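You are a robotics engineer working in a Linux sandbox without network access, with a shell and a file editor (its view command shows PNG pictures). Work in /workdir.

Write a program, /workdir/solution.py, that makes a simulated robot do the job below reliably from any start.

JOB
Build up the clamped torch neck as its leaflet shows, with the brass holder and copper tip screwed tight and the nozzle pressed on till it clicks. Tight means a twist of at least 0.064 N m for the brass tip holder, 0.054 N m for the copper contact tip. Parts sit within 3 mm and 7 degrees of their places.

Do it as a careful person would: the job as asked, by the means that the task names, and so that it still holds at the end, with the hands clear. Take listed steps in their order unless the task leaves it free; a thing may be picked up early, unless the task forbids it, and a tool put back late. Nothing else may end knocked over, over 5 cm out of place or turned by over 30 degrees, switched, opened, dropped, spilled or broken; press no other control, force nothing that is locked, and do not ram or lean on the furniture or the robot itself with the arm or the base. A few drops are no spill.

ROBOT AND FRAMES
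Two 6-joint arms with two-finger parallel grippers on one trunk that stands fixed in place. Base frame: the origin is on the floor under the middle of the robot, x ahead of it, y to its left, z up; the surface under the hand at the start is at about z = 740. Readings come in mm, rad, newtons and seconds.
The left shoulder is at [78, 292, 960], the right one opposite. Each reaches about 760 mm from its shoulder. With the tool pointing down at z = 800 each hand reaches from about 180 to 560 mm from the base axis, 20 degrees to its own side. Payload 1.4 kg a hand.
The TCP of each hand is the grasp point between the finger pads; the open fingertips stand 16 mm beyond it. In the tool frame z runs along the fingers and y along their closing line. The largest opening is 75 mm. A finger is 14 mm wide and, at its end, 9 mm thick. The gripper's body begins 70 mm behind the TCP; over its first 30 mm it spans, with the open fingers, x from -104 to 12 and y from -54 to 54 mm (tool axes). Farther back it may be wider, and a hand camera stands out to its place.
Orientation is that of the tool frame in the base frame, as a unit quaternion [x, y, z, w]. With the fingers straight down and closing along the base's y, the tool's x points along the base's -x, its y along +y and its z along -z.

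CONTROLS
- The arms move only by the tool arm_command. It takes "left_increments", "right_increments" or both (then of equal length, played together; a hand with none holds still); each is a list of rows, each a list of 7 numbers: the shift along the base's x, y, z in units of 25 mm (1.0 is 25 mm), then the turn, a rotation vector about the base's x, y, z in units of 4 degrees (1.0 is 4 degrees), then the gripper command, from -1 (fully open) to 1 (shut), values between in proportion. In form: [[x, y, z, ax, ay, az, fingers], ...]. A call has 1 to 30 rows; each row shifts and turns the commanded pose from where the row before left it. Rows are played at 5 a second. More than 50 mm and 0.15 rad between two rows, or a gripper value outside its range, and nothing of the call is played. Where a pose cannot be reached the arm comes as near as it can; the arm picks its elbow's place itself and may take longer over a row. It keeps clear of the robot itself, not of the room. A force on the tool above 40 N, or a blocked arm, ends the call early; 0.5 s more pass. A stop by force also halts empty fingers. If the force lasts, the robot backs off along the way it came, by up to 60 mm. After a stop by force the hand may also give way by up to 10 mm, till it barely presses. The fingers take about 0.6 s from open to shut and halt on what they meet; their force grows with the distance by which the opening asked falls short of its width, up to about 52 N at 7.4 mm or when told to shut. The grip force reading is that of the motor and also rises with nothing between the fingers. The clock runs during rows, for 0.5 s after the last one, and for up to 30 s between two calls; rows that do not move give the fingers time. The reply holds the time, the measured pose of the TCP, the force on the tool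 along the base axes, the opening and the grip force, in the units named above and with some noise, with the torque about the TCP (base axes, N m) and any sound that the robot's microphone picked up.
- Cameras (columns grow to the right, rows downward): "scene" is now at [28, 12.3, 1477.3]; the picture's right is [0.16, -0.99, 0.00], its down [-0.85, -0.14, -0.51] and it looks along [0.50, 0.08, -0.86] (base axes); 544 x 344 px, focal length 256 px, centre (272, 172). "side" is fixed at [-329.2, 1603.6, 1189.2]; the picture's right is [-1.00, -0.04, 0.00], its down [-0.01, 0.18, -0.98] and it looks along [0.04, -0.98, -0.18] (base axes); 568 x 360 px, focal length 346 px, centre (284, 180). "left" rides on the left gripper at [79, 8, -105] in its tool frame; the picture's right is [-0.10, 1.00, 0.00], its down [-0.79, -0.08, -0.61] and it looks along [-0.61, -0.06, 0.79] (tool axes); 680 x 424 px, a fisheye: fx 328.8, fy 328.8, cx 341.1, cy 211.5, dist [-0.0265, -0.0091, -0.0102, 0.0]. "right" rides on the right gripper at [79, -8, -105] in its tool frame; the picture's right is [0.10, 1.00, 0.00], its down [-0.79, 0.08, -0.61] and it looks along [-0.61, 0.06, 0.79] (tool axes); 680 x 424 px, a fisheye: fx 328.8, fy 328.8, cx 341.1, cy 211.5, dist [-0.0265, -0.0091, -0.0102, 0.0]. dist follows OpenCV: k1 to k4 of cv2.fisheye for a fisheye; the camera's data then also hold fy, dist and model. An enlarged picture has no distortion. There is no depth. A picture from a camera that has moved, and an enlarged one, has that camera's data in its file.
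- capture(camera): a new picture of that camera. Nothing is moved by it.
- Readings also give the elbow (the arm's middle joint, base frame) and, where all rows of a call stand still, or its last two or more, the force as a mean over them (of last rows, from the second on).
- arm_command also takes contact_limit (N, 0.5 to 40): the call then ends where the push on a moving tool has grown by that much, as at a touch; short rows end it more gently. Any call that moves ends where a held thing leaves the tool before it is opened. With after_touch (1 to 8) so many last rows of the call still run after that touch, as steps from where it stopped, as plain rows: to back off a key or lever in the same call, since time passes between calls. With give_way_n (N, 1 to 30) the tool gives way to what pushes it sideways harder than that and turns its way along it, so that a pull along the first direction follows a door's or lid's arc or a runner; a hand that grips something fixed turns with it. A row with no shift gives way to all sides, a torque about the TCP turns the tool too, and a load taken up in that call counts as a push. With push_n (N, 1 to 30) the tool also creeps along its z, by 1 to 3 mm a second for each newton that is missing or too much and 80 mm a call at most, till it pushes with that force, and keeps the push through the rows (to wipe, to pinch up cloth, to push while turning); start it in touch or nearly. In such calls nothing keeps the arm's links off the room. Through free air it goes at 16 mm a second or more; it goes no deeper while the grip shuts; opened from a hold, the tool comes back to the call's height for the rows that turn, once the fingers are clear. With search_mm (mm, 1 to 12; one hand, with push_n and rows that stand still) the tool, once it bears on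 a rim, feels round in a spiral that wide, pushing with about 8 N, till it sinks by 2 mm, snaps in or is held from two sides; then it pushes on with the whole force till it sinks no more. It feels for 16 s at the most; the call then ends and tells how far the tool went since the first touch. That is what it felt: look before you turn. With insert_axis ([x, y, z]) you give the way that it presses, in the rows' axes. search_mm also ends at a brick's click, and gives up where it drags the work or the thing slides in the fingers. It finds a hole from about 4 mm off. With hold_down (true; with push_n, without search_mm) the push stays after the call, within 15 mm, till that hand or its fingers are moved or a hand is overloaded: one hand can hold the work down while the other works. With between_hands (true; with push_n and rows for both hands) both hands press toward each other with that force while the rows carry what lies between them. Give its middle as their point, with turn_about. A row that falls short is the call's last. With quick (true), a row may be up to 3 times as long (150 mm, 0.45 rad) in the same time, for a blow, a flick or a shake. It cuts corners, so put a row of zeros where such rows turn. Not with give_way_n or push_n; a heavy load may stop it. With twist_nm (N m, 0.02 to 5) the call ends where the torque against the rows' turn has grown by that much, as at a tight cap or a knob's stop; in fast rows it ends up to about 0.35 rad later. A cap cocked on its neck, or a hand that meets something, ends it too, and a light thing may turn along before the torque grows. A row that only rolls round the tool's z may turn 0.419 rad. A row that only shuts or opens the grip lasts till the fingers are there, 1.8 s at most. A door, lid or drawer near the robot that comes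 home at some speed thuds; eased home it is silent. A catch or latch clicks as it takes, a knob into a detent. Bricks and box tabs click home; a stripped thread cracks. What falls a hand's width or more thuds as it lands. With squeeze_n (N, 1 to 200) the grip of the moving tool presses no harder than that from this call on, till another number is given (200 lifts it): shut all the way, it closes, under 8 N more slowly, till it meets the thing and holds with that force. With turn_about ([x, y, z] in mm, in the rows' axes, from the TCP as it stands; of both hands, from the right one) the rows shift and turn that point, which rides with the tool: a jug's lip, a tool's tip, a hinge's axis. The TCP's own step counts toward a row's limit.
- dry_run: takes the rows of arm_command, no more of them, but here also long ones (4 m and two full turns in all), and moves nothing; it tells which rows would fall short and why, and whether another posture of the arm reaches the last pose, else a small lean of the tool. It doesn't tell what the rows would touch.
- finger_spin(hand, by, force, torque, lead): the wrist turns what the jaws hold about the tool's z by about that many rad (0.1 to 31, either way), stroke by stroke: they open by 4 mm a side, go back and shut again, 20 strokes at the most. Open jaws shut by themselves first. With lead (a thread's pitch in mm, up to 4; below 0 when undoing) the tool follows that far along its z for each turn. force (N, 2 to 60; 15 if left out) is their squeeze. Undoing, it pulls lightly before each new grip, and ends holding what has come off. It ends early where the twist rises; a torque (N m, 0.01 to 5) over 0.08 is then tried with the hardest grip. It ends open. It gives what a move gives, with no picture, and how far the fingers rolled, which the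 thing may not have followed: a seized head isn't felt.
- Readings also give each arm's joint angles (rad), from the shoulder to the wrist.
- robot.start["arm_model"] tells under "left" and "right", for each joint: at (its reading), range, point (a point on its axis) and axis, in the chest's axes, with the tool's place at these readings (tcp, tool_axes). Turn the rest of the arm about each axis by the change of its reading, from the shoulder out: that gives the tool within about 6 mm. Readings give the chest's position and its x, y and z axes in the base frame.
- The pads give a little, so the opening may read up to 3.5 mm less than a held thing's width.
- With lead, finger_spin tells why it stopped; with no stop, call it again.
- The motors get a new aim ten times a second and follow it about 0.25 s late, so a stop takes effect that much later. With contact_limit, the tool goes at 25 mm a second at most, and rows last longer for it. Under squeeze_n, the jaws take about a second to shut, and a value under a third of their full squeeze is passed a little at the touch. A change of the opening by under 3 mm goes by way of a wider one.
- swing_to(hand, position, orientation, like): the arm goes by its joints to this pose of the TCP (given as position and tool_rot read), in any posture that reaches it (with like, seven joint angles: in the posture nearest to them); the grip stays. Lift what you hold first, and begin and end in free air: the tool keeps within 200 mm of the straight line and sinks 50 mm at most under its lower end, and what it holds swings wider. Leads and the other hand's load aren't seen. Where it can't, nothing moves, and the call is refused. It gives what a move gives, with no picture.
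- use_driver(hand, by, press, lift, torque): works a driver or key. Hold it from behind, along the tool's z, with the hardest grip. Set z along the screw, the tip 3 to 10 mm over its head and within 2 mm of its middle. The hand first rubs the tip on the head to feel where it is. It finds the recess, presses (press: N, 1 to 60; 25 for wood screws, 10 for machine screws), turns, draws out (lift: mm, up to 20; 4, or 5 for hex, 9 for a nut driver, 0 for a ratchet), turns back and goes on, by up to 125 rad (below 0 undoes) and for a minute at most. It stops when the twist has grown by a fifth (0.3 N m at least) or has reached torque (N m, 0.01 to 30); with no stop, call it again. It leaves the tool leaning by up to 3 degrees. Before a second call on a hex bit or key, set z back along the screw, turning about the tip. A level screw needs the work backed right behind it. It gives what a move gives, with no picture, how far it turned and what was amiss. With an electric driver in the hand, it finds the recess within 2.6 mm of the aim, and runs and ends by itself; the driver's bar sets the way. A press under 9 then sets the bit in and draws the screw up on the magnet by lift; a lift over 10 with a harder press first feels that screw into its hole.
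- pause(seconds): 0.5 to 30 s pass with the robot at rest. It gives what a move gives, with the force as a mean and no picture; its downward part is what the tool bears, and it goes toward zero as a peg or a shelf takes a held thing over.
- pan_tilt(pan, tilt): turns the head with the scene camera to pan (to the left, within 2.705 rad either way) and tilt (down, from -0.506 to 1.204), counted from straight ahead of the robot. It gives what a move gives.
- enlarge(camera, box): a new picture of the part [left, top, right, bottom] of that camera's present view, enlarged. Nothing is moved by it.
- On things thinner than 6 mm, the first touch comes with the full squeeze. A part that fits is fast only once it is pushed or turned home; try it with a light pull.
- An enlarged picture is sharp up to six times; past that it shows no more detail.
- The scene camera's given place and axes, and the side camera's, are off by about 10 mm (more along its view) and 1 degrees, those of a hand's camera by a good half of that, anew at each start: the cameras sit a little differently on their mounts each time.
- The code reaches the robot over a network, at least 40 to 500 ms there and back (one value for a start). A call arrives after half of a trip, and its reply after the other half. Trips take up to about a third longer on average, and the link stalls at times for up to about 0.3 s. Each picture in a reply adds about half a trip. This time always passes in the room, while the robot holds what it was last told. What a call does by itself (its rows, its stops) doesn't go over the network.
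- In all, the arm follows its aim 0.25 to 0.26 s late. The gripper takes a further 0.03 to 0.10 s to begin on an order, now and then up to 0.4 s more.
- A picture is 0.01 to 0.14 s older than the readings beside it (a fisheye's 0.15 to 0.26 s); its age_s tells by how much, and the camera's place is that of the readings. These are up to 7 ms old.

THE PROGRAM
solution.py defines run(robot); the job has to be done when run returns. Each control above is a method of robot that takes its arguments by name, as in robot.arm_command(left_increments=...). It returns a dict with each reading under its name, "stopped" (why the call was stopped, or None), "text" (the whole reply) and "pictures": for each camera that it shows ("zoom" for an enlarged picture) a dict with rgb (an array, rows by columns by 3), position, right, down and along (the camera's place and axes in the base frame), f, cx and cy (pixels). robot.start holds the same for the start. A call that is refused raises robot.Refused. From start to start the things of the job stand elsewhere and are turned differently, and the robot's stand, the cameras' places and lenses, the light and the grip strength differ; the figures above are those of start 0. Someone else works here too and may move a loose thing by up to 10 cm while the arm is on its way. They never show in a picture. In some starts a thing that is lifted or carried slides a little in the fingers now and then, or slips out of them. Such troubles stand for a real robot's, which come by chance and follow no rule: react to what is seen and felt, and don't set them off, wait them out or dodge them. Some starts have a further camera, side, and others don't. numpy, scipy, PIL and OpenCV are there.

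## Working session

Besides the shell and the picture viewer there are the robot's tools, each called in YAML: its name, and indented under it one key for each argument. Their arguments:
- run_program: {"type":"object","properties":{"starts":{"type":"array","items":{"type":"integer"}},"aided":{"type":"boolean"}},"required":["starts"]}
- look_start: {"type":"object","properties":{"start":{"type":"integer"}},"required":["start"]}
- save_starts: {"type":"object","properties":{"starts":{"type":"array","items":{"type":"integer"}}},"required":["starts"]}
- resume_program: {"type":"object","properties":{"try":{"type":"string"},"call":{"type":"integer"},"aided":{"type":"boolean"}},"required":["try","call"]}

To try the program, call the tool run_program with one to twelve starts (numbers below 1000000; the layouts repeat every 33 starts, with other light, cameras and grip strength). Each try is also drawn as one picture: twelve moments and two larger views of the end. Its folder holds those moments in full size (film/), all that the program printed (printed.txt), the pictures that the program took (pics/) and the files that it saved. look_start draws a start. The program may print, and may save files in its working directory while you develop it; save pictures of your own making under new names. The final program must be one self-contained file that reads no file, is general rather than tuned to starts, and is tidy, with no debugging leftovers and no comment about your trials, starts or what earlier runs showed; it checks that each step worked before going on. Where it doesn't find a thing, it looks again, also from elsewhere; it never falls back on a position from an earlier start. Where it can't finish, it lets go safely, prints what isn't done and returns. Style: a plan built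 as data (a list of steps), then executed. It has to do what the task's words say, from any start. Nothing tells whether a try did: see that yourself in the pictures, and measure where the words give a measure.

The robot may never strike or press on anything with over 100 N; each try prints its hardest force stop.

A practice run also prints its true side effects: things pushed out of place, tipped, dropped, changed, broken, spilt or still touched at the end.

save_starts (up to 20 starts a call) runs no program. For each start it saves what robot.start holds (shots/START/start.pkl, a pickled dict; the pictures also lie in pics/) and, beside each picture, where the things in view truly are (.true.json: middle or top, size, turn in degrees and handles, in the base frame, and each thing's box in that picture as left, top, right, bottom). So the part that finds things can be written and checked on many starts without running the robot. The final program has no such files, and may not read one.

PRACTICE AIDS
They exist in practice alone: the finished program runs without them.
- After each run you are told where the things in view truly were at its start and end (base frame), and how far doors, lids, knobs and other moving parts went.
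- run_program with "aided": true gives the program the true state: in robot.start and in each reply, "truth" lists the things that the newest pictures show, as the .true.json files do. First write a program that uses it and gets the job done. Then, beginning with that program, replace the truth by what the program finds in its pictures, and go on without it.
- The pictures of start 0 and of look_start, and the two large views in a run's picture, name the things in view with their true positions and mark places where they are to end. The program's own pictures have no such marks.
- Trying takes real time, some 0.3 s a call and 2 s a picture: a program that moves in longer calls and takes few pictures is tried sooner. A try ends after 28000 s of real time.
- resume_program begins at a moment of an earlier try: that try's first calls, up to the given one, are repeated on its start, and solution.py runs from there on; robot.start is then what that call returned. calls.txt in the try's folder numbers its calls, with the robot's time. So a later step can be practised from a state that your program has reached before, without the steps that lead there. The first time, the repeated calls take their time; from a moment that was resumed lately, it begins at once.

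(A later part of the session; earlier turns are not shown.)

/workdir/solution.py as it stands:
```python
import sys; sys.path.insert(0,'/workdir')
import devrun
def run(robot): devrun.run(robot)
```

View /workdir/v/a.png

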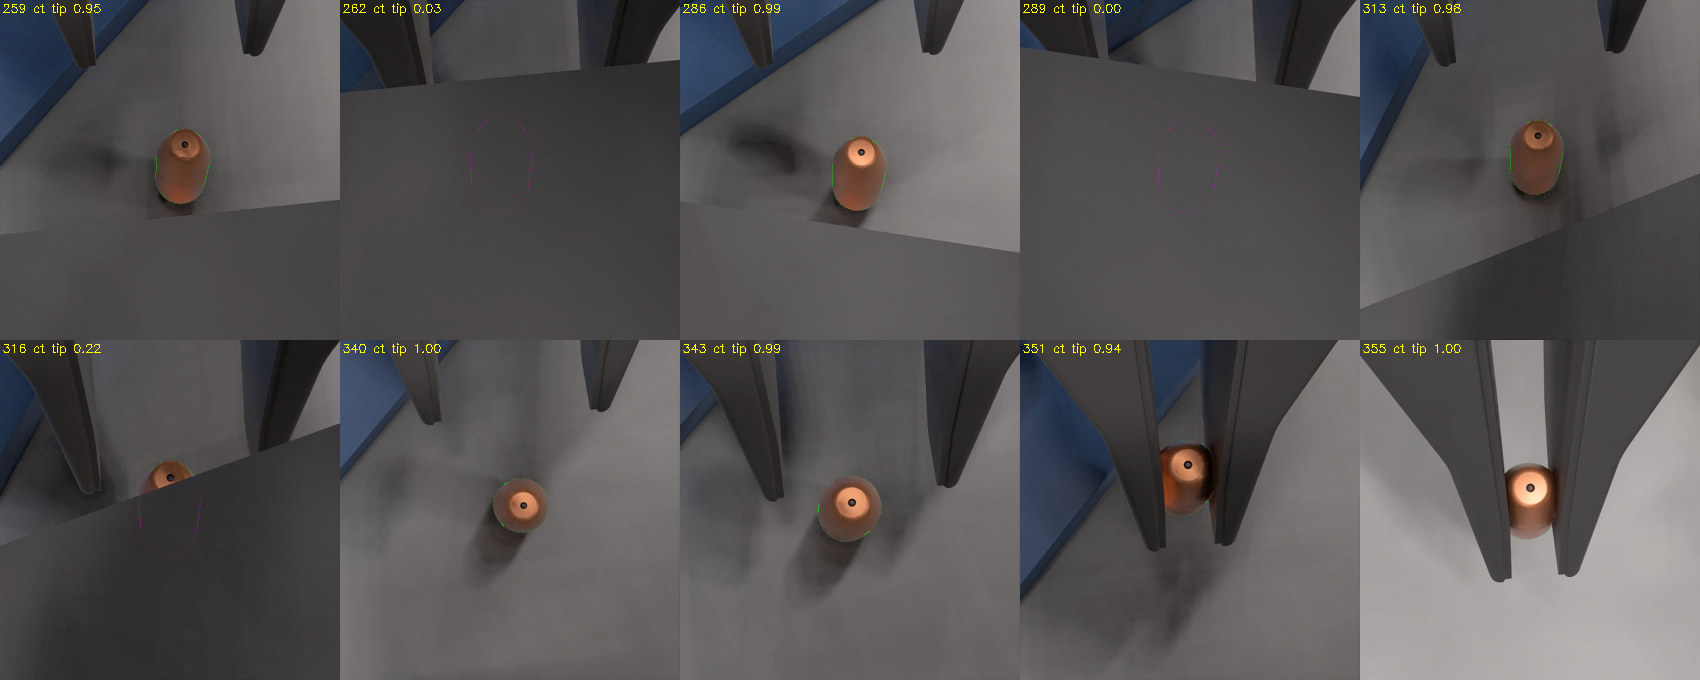

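```bash
cd /workdir && wc -l src/*.py && cat mk.sh && cat devrun.py
```

```text
   98 src/a_geometry.py
  187 src/b_shapes.py
  148 src/c_vision.py
   89 src/d_kinematics.py
  180 src/e_bench.py
  244 src/f_arm.py
  121 src/g_calibrate.py
  115 src/h_survey.py
   73 src/i_finder.py
  145 src/j_grasp.py
  222 src/k_work.py
  151 src/l_job.py
 1773 total
#!/bin/bash
# lib.py = all sources; "mk.sh final" also makes it the solution
cd /workdir && cat src/*.py > lib.py && python -m py_compile lib.py && { [ "$1" = final ] && cp lib.py solution.py; true; }
"""Development wrapper: logs what lib does. solution.py = 'from devrun import *'."""
from dbg import *
import lib,time,builtins,traceback
IMS=[];S={'n':0,'job':None,'t0':time.time()}
LOG=open('log.txt','w') if os.getcwd()!='/workdir' else None
def log(*a):
    j=S['job'];print('[%d %.0fs]'%(S['n'],j.link.readings['time'] if j else 0),*a,file=LOG,flush=True)
def both(*a): builtins.print(*a);log(*a)
lib.print=lambda *a:(log if str(a[0]).startswith('Done') else both)(*a)
def wrap(owner,name,after=None,before=None):
    f=getattr(owner,name)
    def g(*a,**k):
        if before: before(*a,**k)
        r=f(*a,**k)
        if after: after(r,*a,**k)
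        return r
    setattr(owner,name,g)
def tr(part):
    t=truth(S['job'].link,part.name);return t and (t['centre'],t['yaw'],t['tilt'],t['foot_top_z'])
def keep(tag,view,items):
    im=np.ascontiguousarray(draw(view,items));im=cv2.resize(im,None,fx=.5,fy=.5,interpolation=cv2.INTER_AREA)
    cv2.putText(im,'%d %s'%(S['n'],tag),(2,12),0,.4,(255,255,0));os.makedirs('ims',exist_ok=True);Image.fromarray(im).save('ims/%04d.png'%S['n'])
def counted(self,control,**k):
    S['n']+=1
wrap(lib.Link,'call',before=counted,after=lambda r,self,control,**k:[log('  !!',control,l) for l in r['text'].split('\n') if l.startswith(('heard','stop')) or 'fall short' in l or 'out of reach' in l])
wrap(lib.Arm,'look',lambda v,*a,**k:S.update(view=v))
wrap(lib.Arm,'learn',before=lambda arm,v,f:(log('  neck',arm.side[0],dd(f.pose,arm.bench.neck),'%.2f'%f.score,f.count),keep('neck %.2f'%f.score,v,[(arm.bench.stack(1),f.pose)])))
wrap(lib,'sight_neck',lambda r,arm,*a,**k:r or (log('  NECK NOT SEEN'),keep('NO neck',S['view'],[(NECK,arm.bench.neck)])))
wrap(lib.Arm,'find_fingers',lambda r,arm:(log('  fingers',r,dd(arm.fingers,frame())),keep('fingers',S['view'],[(Fingers(arm.gap),S['view'].pose@inverse(arm.mount)@arm.fingers)])))
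wrap(lib,'see_part',lambda f,arm,part,pose,*a:(log('  see',part.name,'held' if arm.load else 'on' if part.mounted else 'loose',dd(f.pose,pose),'%.2f'%f.score,f.count,'| rel',f.pose[:3,3]-arm.bench.top,'gap',arm.gap,tr(part)),keep('%s %.2f'%(part.name[-6:],f.score),S['view'],[(part.shape,f.pose)])))
def desc(arm,g,part):
    h=inverse(g.foot)@g.hand;lean=np.degrees(np.arctan2(-h[2,0],-h[2,2]));tips=carry(h,FINGERTIP)
    return f"{arm.side[0]} c{g.cost:.0f} l{lean:.0f} lo{tips[:,2].min():.0f} o{g.opening-2*part.radius:.0f} p{purchase(part,h):.0f} {show(g.hand)}"
wrap(lib,'plan_fetch',lambda r,arms,part,*a:log(' plan',part.name,desc(r[0],r[1],part),r[2] and 'RELAY '+show(r[2].foot)))
def foot(arm):
    top=arm.bench.top;Rr=rotation(-arm.outward(top)*UP);P=arm.pose@arm.hold
    return np.r_[Rr@(P[:3,3]-top),np.degrees((Rr@P[:3,2])[:2])]
wrap(lib.Arm,'follow',lambda r,arm,poses,*a,**k:arm.load and np.linalg.norm(foot(arm)[:2])<15 and log('   foot',foot(arm),'miss',dd(arm.pose,poses[-1])[:3],'F',arm.read('force')))
wrap(lib.Arm,'shut',lambda r,arm,sq:S.get('w') or log('  shut gap',arm.gap,arm.read('grasp_force'),'miss',dd(arm.pose,arm.aim)[:3],'F',arm.read('force')))
wrap(lib.Arm,'travel',lambda r,arm,*a:log('  travel',arm.side[0],arm.q,'shift',arm.shift))
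wrap(lib.Job,'look_over',lambda r,job,*a:[log(' found',p.name,p.pose is not None and (p.middle(p.pose),round(tilt_of(p.pose)/DEG)),tr(p)) for p in job.bench.parts if not p.mounted])
wrap(lib.Finder,'find',lambda r,F,part,*a:log('  merit',part.name,'%.2f'%r[0]))
wrap(lib.Wrench,'stroke',lambda r,w,start,*a,**k:(S.update(w=0),log('  stroke %.0f..%.0f'%(start/DEG,w.angle/DEG),np.array(r[0]),r[1],np.array(S['g']),'miss',S['m'])),lambda *a,**k:S.update(w=1,g=[]))
wrap(lib.Wrench,'turn',lambda r,w,*a,**k:S.get('w') and (S['g'].append(w.arm.gap),S.update(m=dd(w.arm.pose,w.arm.aim)[:3])))
wrap(lib.Arm,'push',lambda r,arm,pose,f:log('  push',-f[2],'z %.1f'%(arm.pose[2,3]-arm.bench.top[2]),dd(arm.pose,pose),'F',arm.read('force')))
wrap(lib.Wrench,'__init__',lambda r,w,*a,**k:log(' wrench lean',w.lean))
wrap(lib.Job,'__init__',lambda r,job,robot:S.update(job=job))
def snapshot(job,*step):
    k=[tuple(s[1:]) for s in lib.PLAN].index(step) if step in [tuple(s[1:]) for s in lib.PLAN] else 99
    r,w=job.link.robot,getattr(job.head,'wide',None);job.link.robot=job.head.wide=None
    ids={id(getattr(lib,n)):n for n in('NECK','RING','HOLDER','DIFFUSER','TIP','NOZZLE')}
    class P(pickle.Pickler):
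        def persistent_id(s,o): return ids.get(id(o))
    P(open('step%d.pkl'%k,'wb')).dump((job.link,job,S['n']));job.link.robot,job.head.wide=r,w
    log('STEP',k,'real %.0f'%(time.time()-S['t0']))
wrap(lib.Job,'attempt',before=snapshot)
def run(robot,resume=None,steps=None):
    if resume:
        link,job,S['n']=load(resume,robot);S['job']=job
    else: job=lib.Job(robot)
    try:
        for k in steps or range(len(lib.PLAN)):
            if not job.attempt(*lib.PLAN[k][1:]):
                both('NOT DONE',lib.PLAN[k][0]);job.attempt(lib.Job.recover);job.attempt(lib.Job.rest);return
        both('ALL DONE real %.0f s, %d calls'%(time.time()-S['t0'],S['n']))
    except Exception: both(traceback.format_exc())
```

```bash
cd /workdir && cat src/a_geometry.py src/b_shapes.py src/c_vision.py
```

```text
from dataclasses import dataclass, field
from itertools import product

import cv2
import numpy as np

UP = np.array([0.0, 0.0, 1.0])
DEG = np.pi / 180


# ---------------------------------------------------------------- geometry (mm, rad; poses are 4 x 4)

def unit(v):
    v = np.asarray(v, float)
    return v / np.linalg.norm(v, axis=-1, keepdims=True)


def rotation(vector):
    return cv2.Rodrigues(np.asarray(vector, float))[0]


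def rotvec(R):
    half = np.array([R[2, 1] - R[1, 2], R[0, 2] - R[2, 0], R[1, 0] - R[0, 1]]) / 2
    if np.trace(R) > 2.99:
        return half * (1 + half @ half / 6)
    return cv2.Rodrigues(np.ascontiguousarray(R))[0].ravel()


def swing(a, b):
    """The shortest rotation that takes direction a to direction b."""
    axis = np.cross(a, b)
    if np.linalg.norm(axis) < 1e-9:
        return np.eye(3) if np.dot(a, b) > 0 else rotation(np.pi * unit(np.cross(a, [1, 2, 3])))
    return rotation(unit(axis) * np.arctan2(np.linalg.norm(axis), np.dot(a, b)))


def frame(p=(0, 0, 0), R=None):
    T = np.eye(4)
    T[:3, 3] = p
    if R is not None:
        T[:3, :3] = R
    return T


def spun(angle, p=(0, 0, 0)):
    return frame(p, rotation(angle * UP))


def inverse(T):
    return frame(-T[:3, 3] @ T[:3, :3], T[:3, :3].T)


def carry(T, points):
    return np.asarray(points, float) @ T[:3, :3].T + T[:3, 3]


def nudged(T, step):
    """T shifted by step[:3] and turned about its own origin by the rotation vector step[3:]."""
    return frame(T[:3, 3] + step[:3], rotation(step[3:]) @ T[:3, :3])


def difference(T, start):
    """The step that nudges start into T."""
    return np.r_[T[:3, 3] - start[:3, 3], rotvec(T[:3, :3] @ start[:3, :3].T)]


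def turned(T, angle, centre, axis=UP):
    R = rotation(np.asarray(axis) * angle)
    return frame(centre - R @ centre, R) @ T


def raised(T, height):
    return frame(height * UP) @ T


def backed(T, distance):
    return T @ frame(-distance * UP)


def spread(shift, turn):
    """The covariance of a pose from standard deviations in mm and degrees."""
    return np.diag(np.r_[np.broadcast_to(shift, 3), np.broadcast_to(turn, 3) * DEG] ** 2)


def tilt_of(T):
    return np.arccos(np.clip(T[2, 2], -1, 1))


def angle_between(A, B):
    return np.arccos(np.clip(((A[:3, :3] * B[:3, :3]).sum() - 1) / 2, -1, 1))


def heading(v):
    return np.arctan2(v[1], v[0])


def wrapped(angle, period=2 * np.pi):
    return (angle + period / 2) % period - period / 2


# ---------------------------------------------------------------- shapes, with the edges a camera sees of them

def segments(pairs, step, trim=0.7):
    """Points along straight edges, and the edges' directions."""
    points, directions = [np.zeros((0, 3))], [np.zeros((0, 3))]
    for a, b in pairs:
        a, b = np.asarray(a, float), np.asarray(b, float)
        length = np.linalg.norm(b - a)
        count = max(2, int(length / step))
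        points.append(a + np.linspace(trim, length - trim, count)[:, None] * (b - a) / length)
        directions.append(np.tile((b - a) / length, (count, 1)))
    return np.vstack(points), np.vstack(directions)


def circle(r, z, step):
    count = max(16, int(2 * np.pi * r / step))
    angle = np.arange(count) * 2 * np.pi / count
    out = np.c_[np.cos(angle), np.sin(angle), np.zeros(count)]
    return out * r + z * UP, np.cross(UP, out), out


def joined(edge_sets):
    return tuple(np.vstack(column) for column in zip(*edge_sets))


def behind_convex(points, eye, normals, limits):
    """Which points are hidden by the convex solid normals . x <= limits."""
    room, rate = limits - points @ normals.T, (eye - points) @ normals.T
    at = room / np.where(abs(rate) < 1e-9, 1e-9, rate)
    enter = np.where(rate < 0, at, 0).max(1)
    return np.maximum(enter, 0) < np.where(rate >= 0, at, 1).min(1)


class Lathe:
    """A turned solid: the (r, z) corners of its section, anticlockwise, and the rims that show as lines."""
    GRID = 0.05

    def __init__(self, section, rims=(), bevels=()):
        self.section, self.rims, self.bevels = np.array(section, float), rims, bevels
        self.low = self.section[:, 1].min() - 1
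        cells = np.round((self.section - [0, self.low]) / self.GRID).astype(np.int32)
        solid = cv2.fillPoly(np.zeros(cells.max(0)[::-1] + 20, np.uint8), [cells], 1)
        self.solid = cv2.erode(solid, np.ones((5, 5), np.uint8)).astype(bool)

    def hides(self, points, eye):
        along = points[:, None] + np.geomspace(0.3, 90, 48)[:, None] * unit(eye - points)[:, None]
        row = np.clip((along[..., 2] - self.low) / self.GRID, 0, self.solid.shape[0] - 1).astype(int)
        column = np.minimum(np.hypot(along[..., 0], along[..., 1]) / self.GRID, self.solid.shape[1] - 1)
        return self.solid[row, column.astype(int)].any(1)

    def edges(self, eye, step):
        sides = np.roll(self.section, -1, 0) - self.section
        found, flanks = [], []
        for k, (r, z) in enumerate(self.section):
            dr, dz = sides[k]
            if r > 0:
                points, directions, out = circle(r, z, step)
                facing = [((out * s[1] - UP * s[0]) * (eye - points)).sum(1) > 0 for s in (sides[k - 1], sides[k])]
                convex = sides[k - 1, 0] * dz > sides[k - 1, 1] * dr
                keep = ((facing[0] != facing[1]) & convex) | ((r, z) in self.rims)
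                if (r, z) in self.bevels:
                    keep |= (eye[2] - z) * (z - self.section[:, 1].mean()) > 0
                found.append((points[keep], directions[keep]))
            cosine = (r + (eye[2] - z) * dr / dz) / max(np.hypot(*eye[:2]), 1e-6) if dz > 2 else 1
            if abs(cosine) < 0.98:
                for angle in heading(eye) + np.arccos(cosine) * np.array([-1, 1]):
                    out = np.array([np.cos(angle), np.sin(angle), 0])
                    flanks.append((out * r + UP * z, out * (r + dr) + UP * (z + dz)))
        points, directions = joined(found + [segments(flanks, step, 0.4)])
        seen = ~self.hides(points, eye)
        return points[seen], directions[seen]


class Prism:
    """A bar along z whose sides stand at even angles, this far from its axis; the first one faces x."""

    def __init__(self, sides, length, bore=None, stride=1):
        self.length, self.bore, self.stride, self.count = length, bore, stride, len(sides)
        angle = np.arange(self.count) * 2 * np.pi / self.count
        self.faces = np.vstack([np.c_[np.cos(angle), np.sin(angle), 0 * angle], UP, -UP])
        self.limits = np.r_[sides, length, 0]
        meeting = [[k, (k + 1) % self.count, -1] for k in range(self.count)]
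        self.corners = np.array([np.linalg.solve(self.faces[three], self.limits[three] - 0.07) for three in meeting])

    def hides(self, points, eye):
        return behind_convex(points, eye, self.faces, self.limits - 0.1)

    def edges(self, eye, step):
        *facing, top, bottom = self.faces @ eye > self.limits
        low, high, sides = self.corners, self.corners + (self.length - 0.15) * UP, range(self.count)
        pairs = [(low[k - 1], high[k - 1]) for k in sides if facing[k - 1] or facing[k]]
        pairs += [(high[k - 1], high[k]) for k in sides if facing[k] or top]
        pairs += [(low[k - 1], low[k]) for k in sides if facing[k] or bottom]
        holes = [circle(self.bore, z, step)[:2] for z, seen in ((self.length, top), (0, bottom)) if seen and self.bore]
        return joined([segments(pairs, step * self.stride)] + holes)


def tube(outer, bore, length, bevel):
    rims = [(r, z) for r in (outer, bore) for z in (bevel, length - bevel)]
    return Lathe([(bore + bevel, 0), (outer - bevel, 0), (outer, bevel), (outer, length - bevel),
                  (outer - bevel, length), (bore + bevel, length), (bore, length - bevel), (bore, bevel)], bevels=rims)


class Fingers:
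    """The two fingertips in the tool frame, at a given opening."""
    OUTER = (((7, 2.97, 15), (7, 7.82, -12)), ((7, 8.9, -14), (7, 16.36, -32)), ((6.5, 0.3, 16), (6.5, 2.3, 16)))
    INNER = (((6, 0, 16), (-4, 0, 16)), ((-6, -0.11, 14.5), (-30, 0.94, -9)))
    FACES = np.array([[0, -1, 0], [1, 0, 0], [0, 0, 1], [-0.7, 0, 0.71], [0, 0.96, 0.27], [0, 0, -1]])
    LIMITS = np.array([0.3, 7.8, 16.8, 15.4, 7.8, 70])

    def __init__(self, gap):
        self.half = np.array([0, gap / 2, 0])

    def hides(self, points, eye):
        return np.any([behind_convex(points * side - self.half, eye * side - self.half, self.FACES, self.LIMITS)
                       for side in ([1, 1, 1], [1, -1, 1])], 0)

    def edges(self, eye, step):
        pairs = []
        for side in (1, -1):
            lines = self.OUTER + (self.INNER if side * eye[1] < self.half[1] - 3 else ())
            pairs += [(np.array(line) + self.half) * [1, side, 1] for line in lines]
        return segments(pairs, step, 0.4)


class Plate:
    """The clamp's black foot with its white label, in the frame of the neck's top face."""
    CENTRE, HALF, THICK = np.array([0, -70, -143.8]), np.array([34.55, 94.6]), 7.4
    LABEL = np.array([[-33, -51], [-20.25, -51], [-20.25, 51], [-33, 51]])
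    BODY = (((0, -50, -79), (0, -132, -117), 24), ((0, -50, -79), (0, 0, -52), 12), ((0, -100, -135), (0, -100, -115), 20))
    WITH_NECK = BODY + (((0, 0, -52), (0, 0, 0), 15),)

    def hides(self, points, eye, rods=BODY):
        hidden = np.zeros(len(points), bool)
        sight = unit(eye - points)[:, None]
        for a, b, radius in rods:
            to_axis = np.linspace(a, b, 14)[None] - points[:, None]
            ahead = np.maximum((to_axis * sight).sum(-1, keepdims=True), 0)
            hidden |= (np.linalg.norm(to_axis - ahead * sight, axis=-1) < radius).any(1)
        return hidden

    def edges(self, eye, step):
        corners = np.c_[self.HALF * [[-1, -1], [1, -1], [1, 1], [-1, 1]], np.zeros(4)] + self.CENTRE
        label = np.c_[self.LABEL, np.full(4, self.THICK)] + self.CENTRE
        pairs = [(label[k - 1], label[k]) for k in range(4)]
        for k in range(4):
            facing = np.cross(corners[k] - corners[k - 1], UP) @ (eye - corners[k]) > 0
            lift = UP * (0.35 if facing else self.THICK - 0.35)
            pairs.append((corners[k - 1] + lift, corners[k] + lift))
        points, directions = segments(pairs, 3 * step, 1.5)
        seen = ~self.hides(points, eye, self.WITH_NECK)
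        return points[seen], directions[seen]


class Stack:
    """Shapes fixed to one another, as (shape, pose); only the edges of the first few may count."""

    def __init__(self, members, shown=None):
        self.members, self.shown = [(shape, pose, inverse(pose)) for shape, pose in members], shown

    def hides(self, points, eye, skip=None):
        return np.any([shape.hides(carry(back, points), carry(back, eye)) & (shape is not skip)
                       for shape, _, back in self.members], 0)

    def edges(self, eye, step):
        found = []
        for shape, pose, back in self.members[:self.shown]:
            points, directions = shape.edges(carry(back, eye), step)
            points, directions = carry(pose, points), directions @ pose[:3, :3].T
            seen = ~self.hides(points, eye, shape) if len(self.members) > 1 else slice(None)
            found.append((points[seen], directions[seen]))
        return joined(found)


PLATE = Plate()
BOARD = Prism([160, 28, 160, 28], 12, stride=4)
NECK = Lathe([(0, -37.4), (12.87, -37.4), (13.45, -36.82), (13.45, -28.68), (12.87, -28.1), (9.8, -28.1), (9.8, -9.93),
              (9.95, -9.92), (9.95, -7.45), (9.8, -7.44), (9.8, -1.22), (8.58, 0), (2.7, 0), (2.7, 6.4), (2.08, 7.85),
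              (0, 7.85)], [(9.8, -28.1), (9.95, -9.92), (9.95, -7.45)])
RING = tube(14.6, 10.43, 11.9, 0.56)
HOLDER = Prism([6] * 6, 26, bore=3.38)
DIFFUSER = tube(9.78, 7.45, 24, 0.52)
TIP = Lathe([(0, 0), (2, 0), (2.87, 1.35), (2.87, 8.1), (4.95, 8.1), (4.95, 26), (3.15, 33.3), (2.55, 34), (0, 34)])
NOZZLE = Lathe([(10.6, 0), (12.8, 0), (13.5, 0.7), (13.5, 5.4), (13.6, 5.5), (13.6, 15.5), (13.5, 15.6), (13.5, 54),
                (10.2, 76), (7.9, 76), (10.6, 54)], [(13.6, 5.5), (13.6, 15.5), (10.2, 76), (7.9, 76)])


# ---------------------------------------------------------------- fitting shapes to pictures

def camera_pose(picture):
    u, _, vt = np.linalg.svd(np.array([picture["right"], picture["down"], picture["along"]], float).T)
    return frame(picture["position"], u @ vt)


class View:
    """An undistorted picture, the pose of its camera, and the things in it that may hide others."""

    def __init__(self, picture, pose, blockers=(), shrink=3):
        self.rgb, self.pose, self.blockers, self.shrink = np.asarray(picture["rgb"]), pose, list(blockers), shrink
        self.f, self.centre = picture["f"], np.array([picture["cx"], picture["cy"]]) - 0.5
        smooth = cv2.GaussianBlur(self.rgb.astype(np.float32), (0, 0), 1.0)
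        self.level = cv2.GaussianBlur(smooth.mean(-1), (0, 0), 3) + 25
        self.gradient = [cv2.Sobel(smooth, -1, 1 - k, k) / 8 for k in (0, 1)]
        self.small = cv2.resize(self.rgb.astype(np.float32), None, fx=1 / shrink, fy=1 / shrink,
                                interpolation=cv2.INTER_AREA)
        gx, gy = (cv2.Sobel(np.log(self.small + 25), -1, 1 - k, k) / 8 for k in (0, 1))
        xx, yy, xy = (gx * gx).sum(-1), (gy * gy).sum(-1), (gx * gy).sum(-1)
        self.field = (np.dstack([xx - yy, 2 * xy]) / (xx + yy + 0.02 ** 2)[..., None]).astype(np.float32)

    @property
    def eye(self):
        return self.pose[:3, 3]

    def project(self, points):
        local = (points - self.eye) @ self.pose[:3, :3]
        return self.centre + self.f * local[..., :2] / local[..., 2:]

    def ray(self, pixels):
        flat = (np.asarray(pixels, float) - self.centre) / self.f
        return unit(np.concatenate([flat, np.ones(flat.shape[:-1] + (1,))], -1) @ self.pose[:3, :3].T)

    def shows(self, pixels, border=4):
        return ((pixels > border) & (pixels < np.array(self.rgb.shape[1::-1]) - border)).all(-1)

    def outline(self, shape, pose, step=0.6, whole=False, hidden=False):
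        """The visible edge points of a shape: in space, in the picture, and their normals in the picture."""
        points, directions = shape.edges(carry(inverse(pose), self.eye), step)
        points, directions = carry(pose, points), directions @ pose[:3, :3].T
        keep = np.ones(len(points), bool) if whole else self.shows(self.project(points))
        for blocker, place in self.blockers:
            if blocker is not shape and not hidden:
                back = inverse(place)
                keep &= ~blocker.hides(carry(back, points), carry(back, self.eye))
        points, directions = points[keep], directions[keep]
        pixels = self.project(points)
        along = unit(self.project(points + 0.01 * directions) - pixels)
        return points, pixels, along[:, ::-1] * [-1, 1]

    def edges_near(self, pixels, normals, reach, most=5):
        """The picture's edges along each point's normal: their distances, and how clear they are (0 to 1)."""
        offsets = np.arange(-reach - 0.5, reach + 0.51, 0.5)
        across = 0
        for aside in (-1.5, 0, 1.5):
            at = pixels[:, None] + offsets[:, None] * normals[:, None] + aside * (normals[:, ::-1] * [1, -1])[:, None]
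            across = across + sum(cv2.remap(self.gradient[k], at.astype(np.float32), None, cv2.INTER_LINEAR)
                                  * normals[:, k, None, None] for k in (0, 1)) / 3
        strength = np.linalg.norm(across, axis=-1)
        left, middle, right = strength[:, :-2], strength[:, 1:-1], strength[:, 2:]
        level = cv2.remap(self.level, at.astype(np.float32), None, cv2.INTER_LINEAR, borderValue=255)
        peaks = middle * ((middle >= left) & (middle > right)) / level[:, 1:-1]
        distance = offsets[1:-1] + 0.5 * np.clip(0.5 * (left - right) / np.minimum(left - 2 * middle + right, -1e-9), -1, 1)
        best = np.argsort(-peaks, axis=1)[:, :most]
        return np.take_along_axis(distance, best, 1), np.clip((np.take_along_axis(peaks, best, 1) - 0.006) / 0.02, 0, 1)


class Fit:
    """The pose at which shapes lie best on the edges in some views, given a prior pose and its covariance."""
    PIXEL_ERROR = 2.5
    THOROUGH, QUICK = ((14, 160), (9, 160), (4, 30), (2.5, 1)), ((12, 40), (5, 10))

    def __init__(self, pairs, prior, covariance, start=None, rounds=THOROUGH):
        self.prior, self.stiffness = prior, np.linalg.inv(covariance)
        self.pose, self.score, self.count = prior if start is None else start, 0.0, 0
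        self.information, self.random = np.zeros((6, 6)), np.random.default_rng(0)
        for reach, tries in rounds:
            found = [self.measure(view, shape, reach) for view, shape in pairs]
            found = [edges for edges in found if edges is not None]
            if sum(len(edges[0]) for edges in found) < 12:
                self.score = 0.0
                return
            self.improve(*(np.concatenate(column) for column in zip(*found)), reach, tries)

    def measure(self, view, shape, reach):
        points, pixels, normals = view.outline(shape, self.pose)
        if len(points):
            motions = list(np.eye(3)) + [np.cross(axis, points - self.pose[:3, 3]) for axis in np.eye(3)]
            slopes = [((view.project(points + 1e-4 * m) - pixels) * normals).sum(1) * 1e4 for m in motions]
            return np.array(slopes).T, *view.edges_near(pixels, normals, reach)

    def improve(self, slopes, distance, clarity, reach, tries):
        """Pulls many scattered poses to the edges nearest them, and keeps the one that ends best."""
        self.count, stride = len(slopes), -(-len(slopes) // 160) if tries > 1 else 1
        slopes, distance, clarity = slopes[::stride], distance[::stride], clarity[::stride]
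        to_prior, worth = difference(self.prior, self.pose), stride / self.PIXEL_ERROR ** 2
        scatter = np.linalg.inv(slopes.T @ slopes / len(slopes) * (5 / reach) ** 2 + self.stiffness)
        steps = self.random.normal(size=(tries, 6)) @ np.linalg.cholesky(scatter).T * np.linspace(0, 1.3, tries)[:, None]
        products = (slopes[:, :, None] * slopes[:, None]).reshape(-1, 36)
        for width in np.geomspace(0.3 * reach + 0.5, 0.9, 8):
            miss = (distance.T[:, None] - steps @ slopes.T).astype(np.float32)
            trust = clarity.T[:, None].astype(np.float32) / (1 + (miss / np.float32(width)) ** 2) ** 2
            trust *= trust.max(0) / (trust.sum(0) + 1e-6) * worth
            information = (trust.sum(0) @ products).reshape(-1, 6, 6)
            pull = (trust * miss).sum(0) @ slopes + (to_prior - steps) @ self.stiffness
            steps = steps + np.linalg.solve(information + self.stiffness, pull[..., None])[..., 0]
        miss = distance.T[:, None] - steps @ slopes.T
        agreement = (clarity.T[:, None] * np.exp(-(miss / 1.2) ** 2)).max(0).sum(1)
        best = np.argmax(agreement * worth - 0.5 * (((steps - to_prior) @ self.stiffness) * (steps - to_prior)).sum(1))
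        self.pose, self.information = nudged(self.pose, steps[best]), information[best]
        self.score = float((clarity.T * (abs(miss[:, best]) < 1.2)).max(0).mean())


def candidates(view, shape, poses, radius):
    """Slides the outline of each pose over the picture; gives (match, moved pose), the best first."""
    found = []
    for pose in poses:
        distance = np.linalg.norm(pose[:3, 3] - view.eye)
        margin = int(radius * view.f / distance / view.shrink) + 1
        _, pixels, normals = view.outline(shape, pose, 1.0, whole=True, hidden=radius > 10)
        if len(pixels) < 12:
            continue
        cells = np.round((pixels + 0.5) / view.shrink - 0.5).astype(int)
        low, size = cells.min(0), np.ptp(cells, axis=0) + 1
        if size.max() > 600:
            continue
        template = np.zeros((size[1], size[0], 2), np.float32)
        np.add.at(template, tuple((cells - low).T[::-1]),
                  np.c_[normals[:, 0] ** 2 - normals[:, 1] ** 2, 2 * normals[:, 0] * normals[:, 1]])
        window = cv2.warpAffine(view.field, np.c_[np.eye(2), margin - low], tuple(int(n) for n in size + 2 * margin))
        _, match, _, place = cv2.minMaxLoc(cv2.matchTemplate(window, template, cv2.TM_CCORR) / len(pixels))
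        sight = view.ray(view.project(pose[:3, 3]) + (np.array(place) - margin) * view.shrink)
        found.append((match, frame(view.eye + sight * distance, pose[:3, :3])))
    return sorted(found, key=lambda item: -item[0])


def locate(view, shape, prior, covariance, radius, attitudes=(np.eye(3),)):
    """Finds a shape that may be off its prior pose by up to radius, and fits it."""
    sight = prior[:3, 3] - view.eye
    steps = int(radius / (0.025 * np.linalg.norm(sight)) + 0.8)
    poses = [frame(view.eye + sight * 1.025 ** k, prior[:3, :3] @ R) for k in range(-steps, steps + 1) for R in attitudes]
    starts = [pose for _, pose in candidates(view, shape, poses, radius)[:4]] or [prior]
    fits = [Fit([(view, shape)], frame(prior[:3, 3], pose[:3, :3]), covariance, pose, Fit.QUICK) for pose in starts]
    best = max(fits, key=lambda fit: fit.score)
    return Fit([(view, shape)], best.prior, covariance, best.pose)
```

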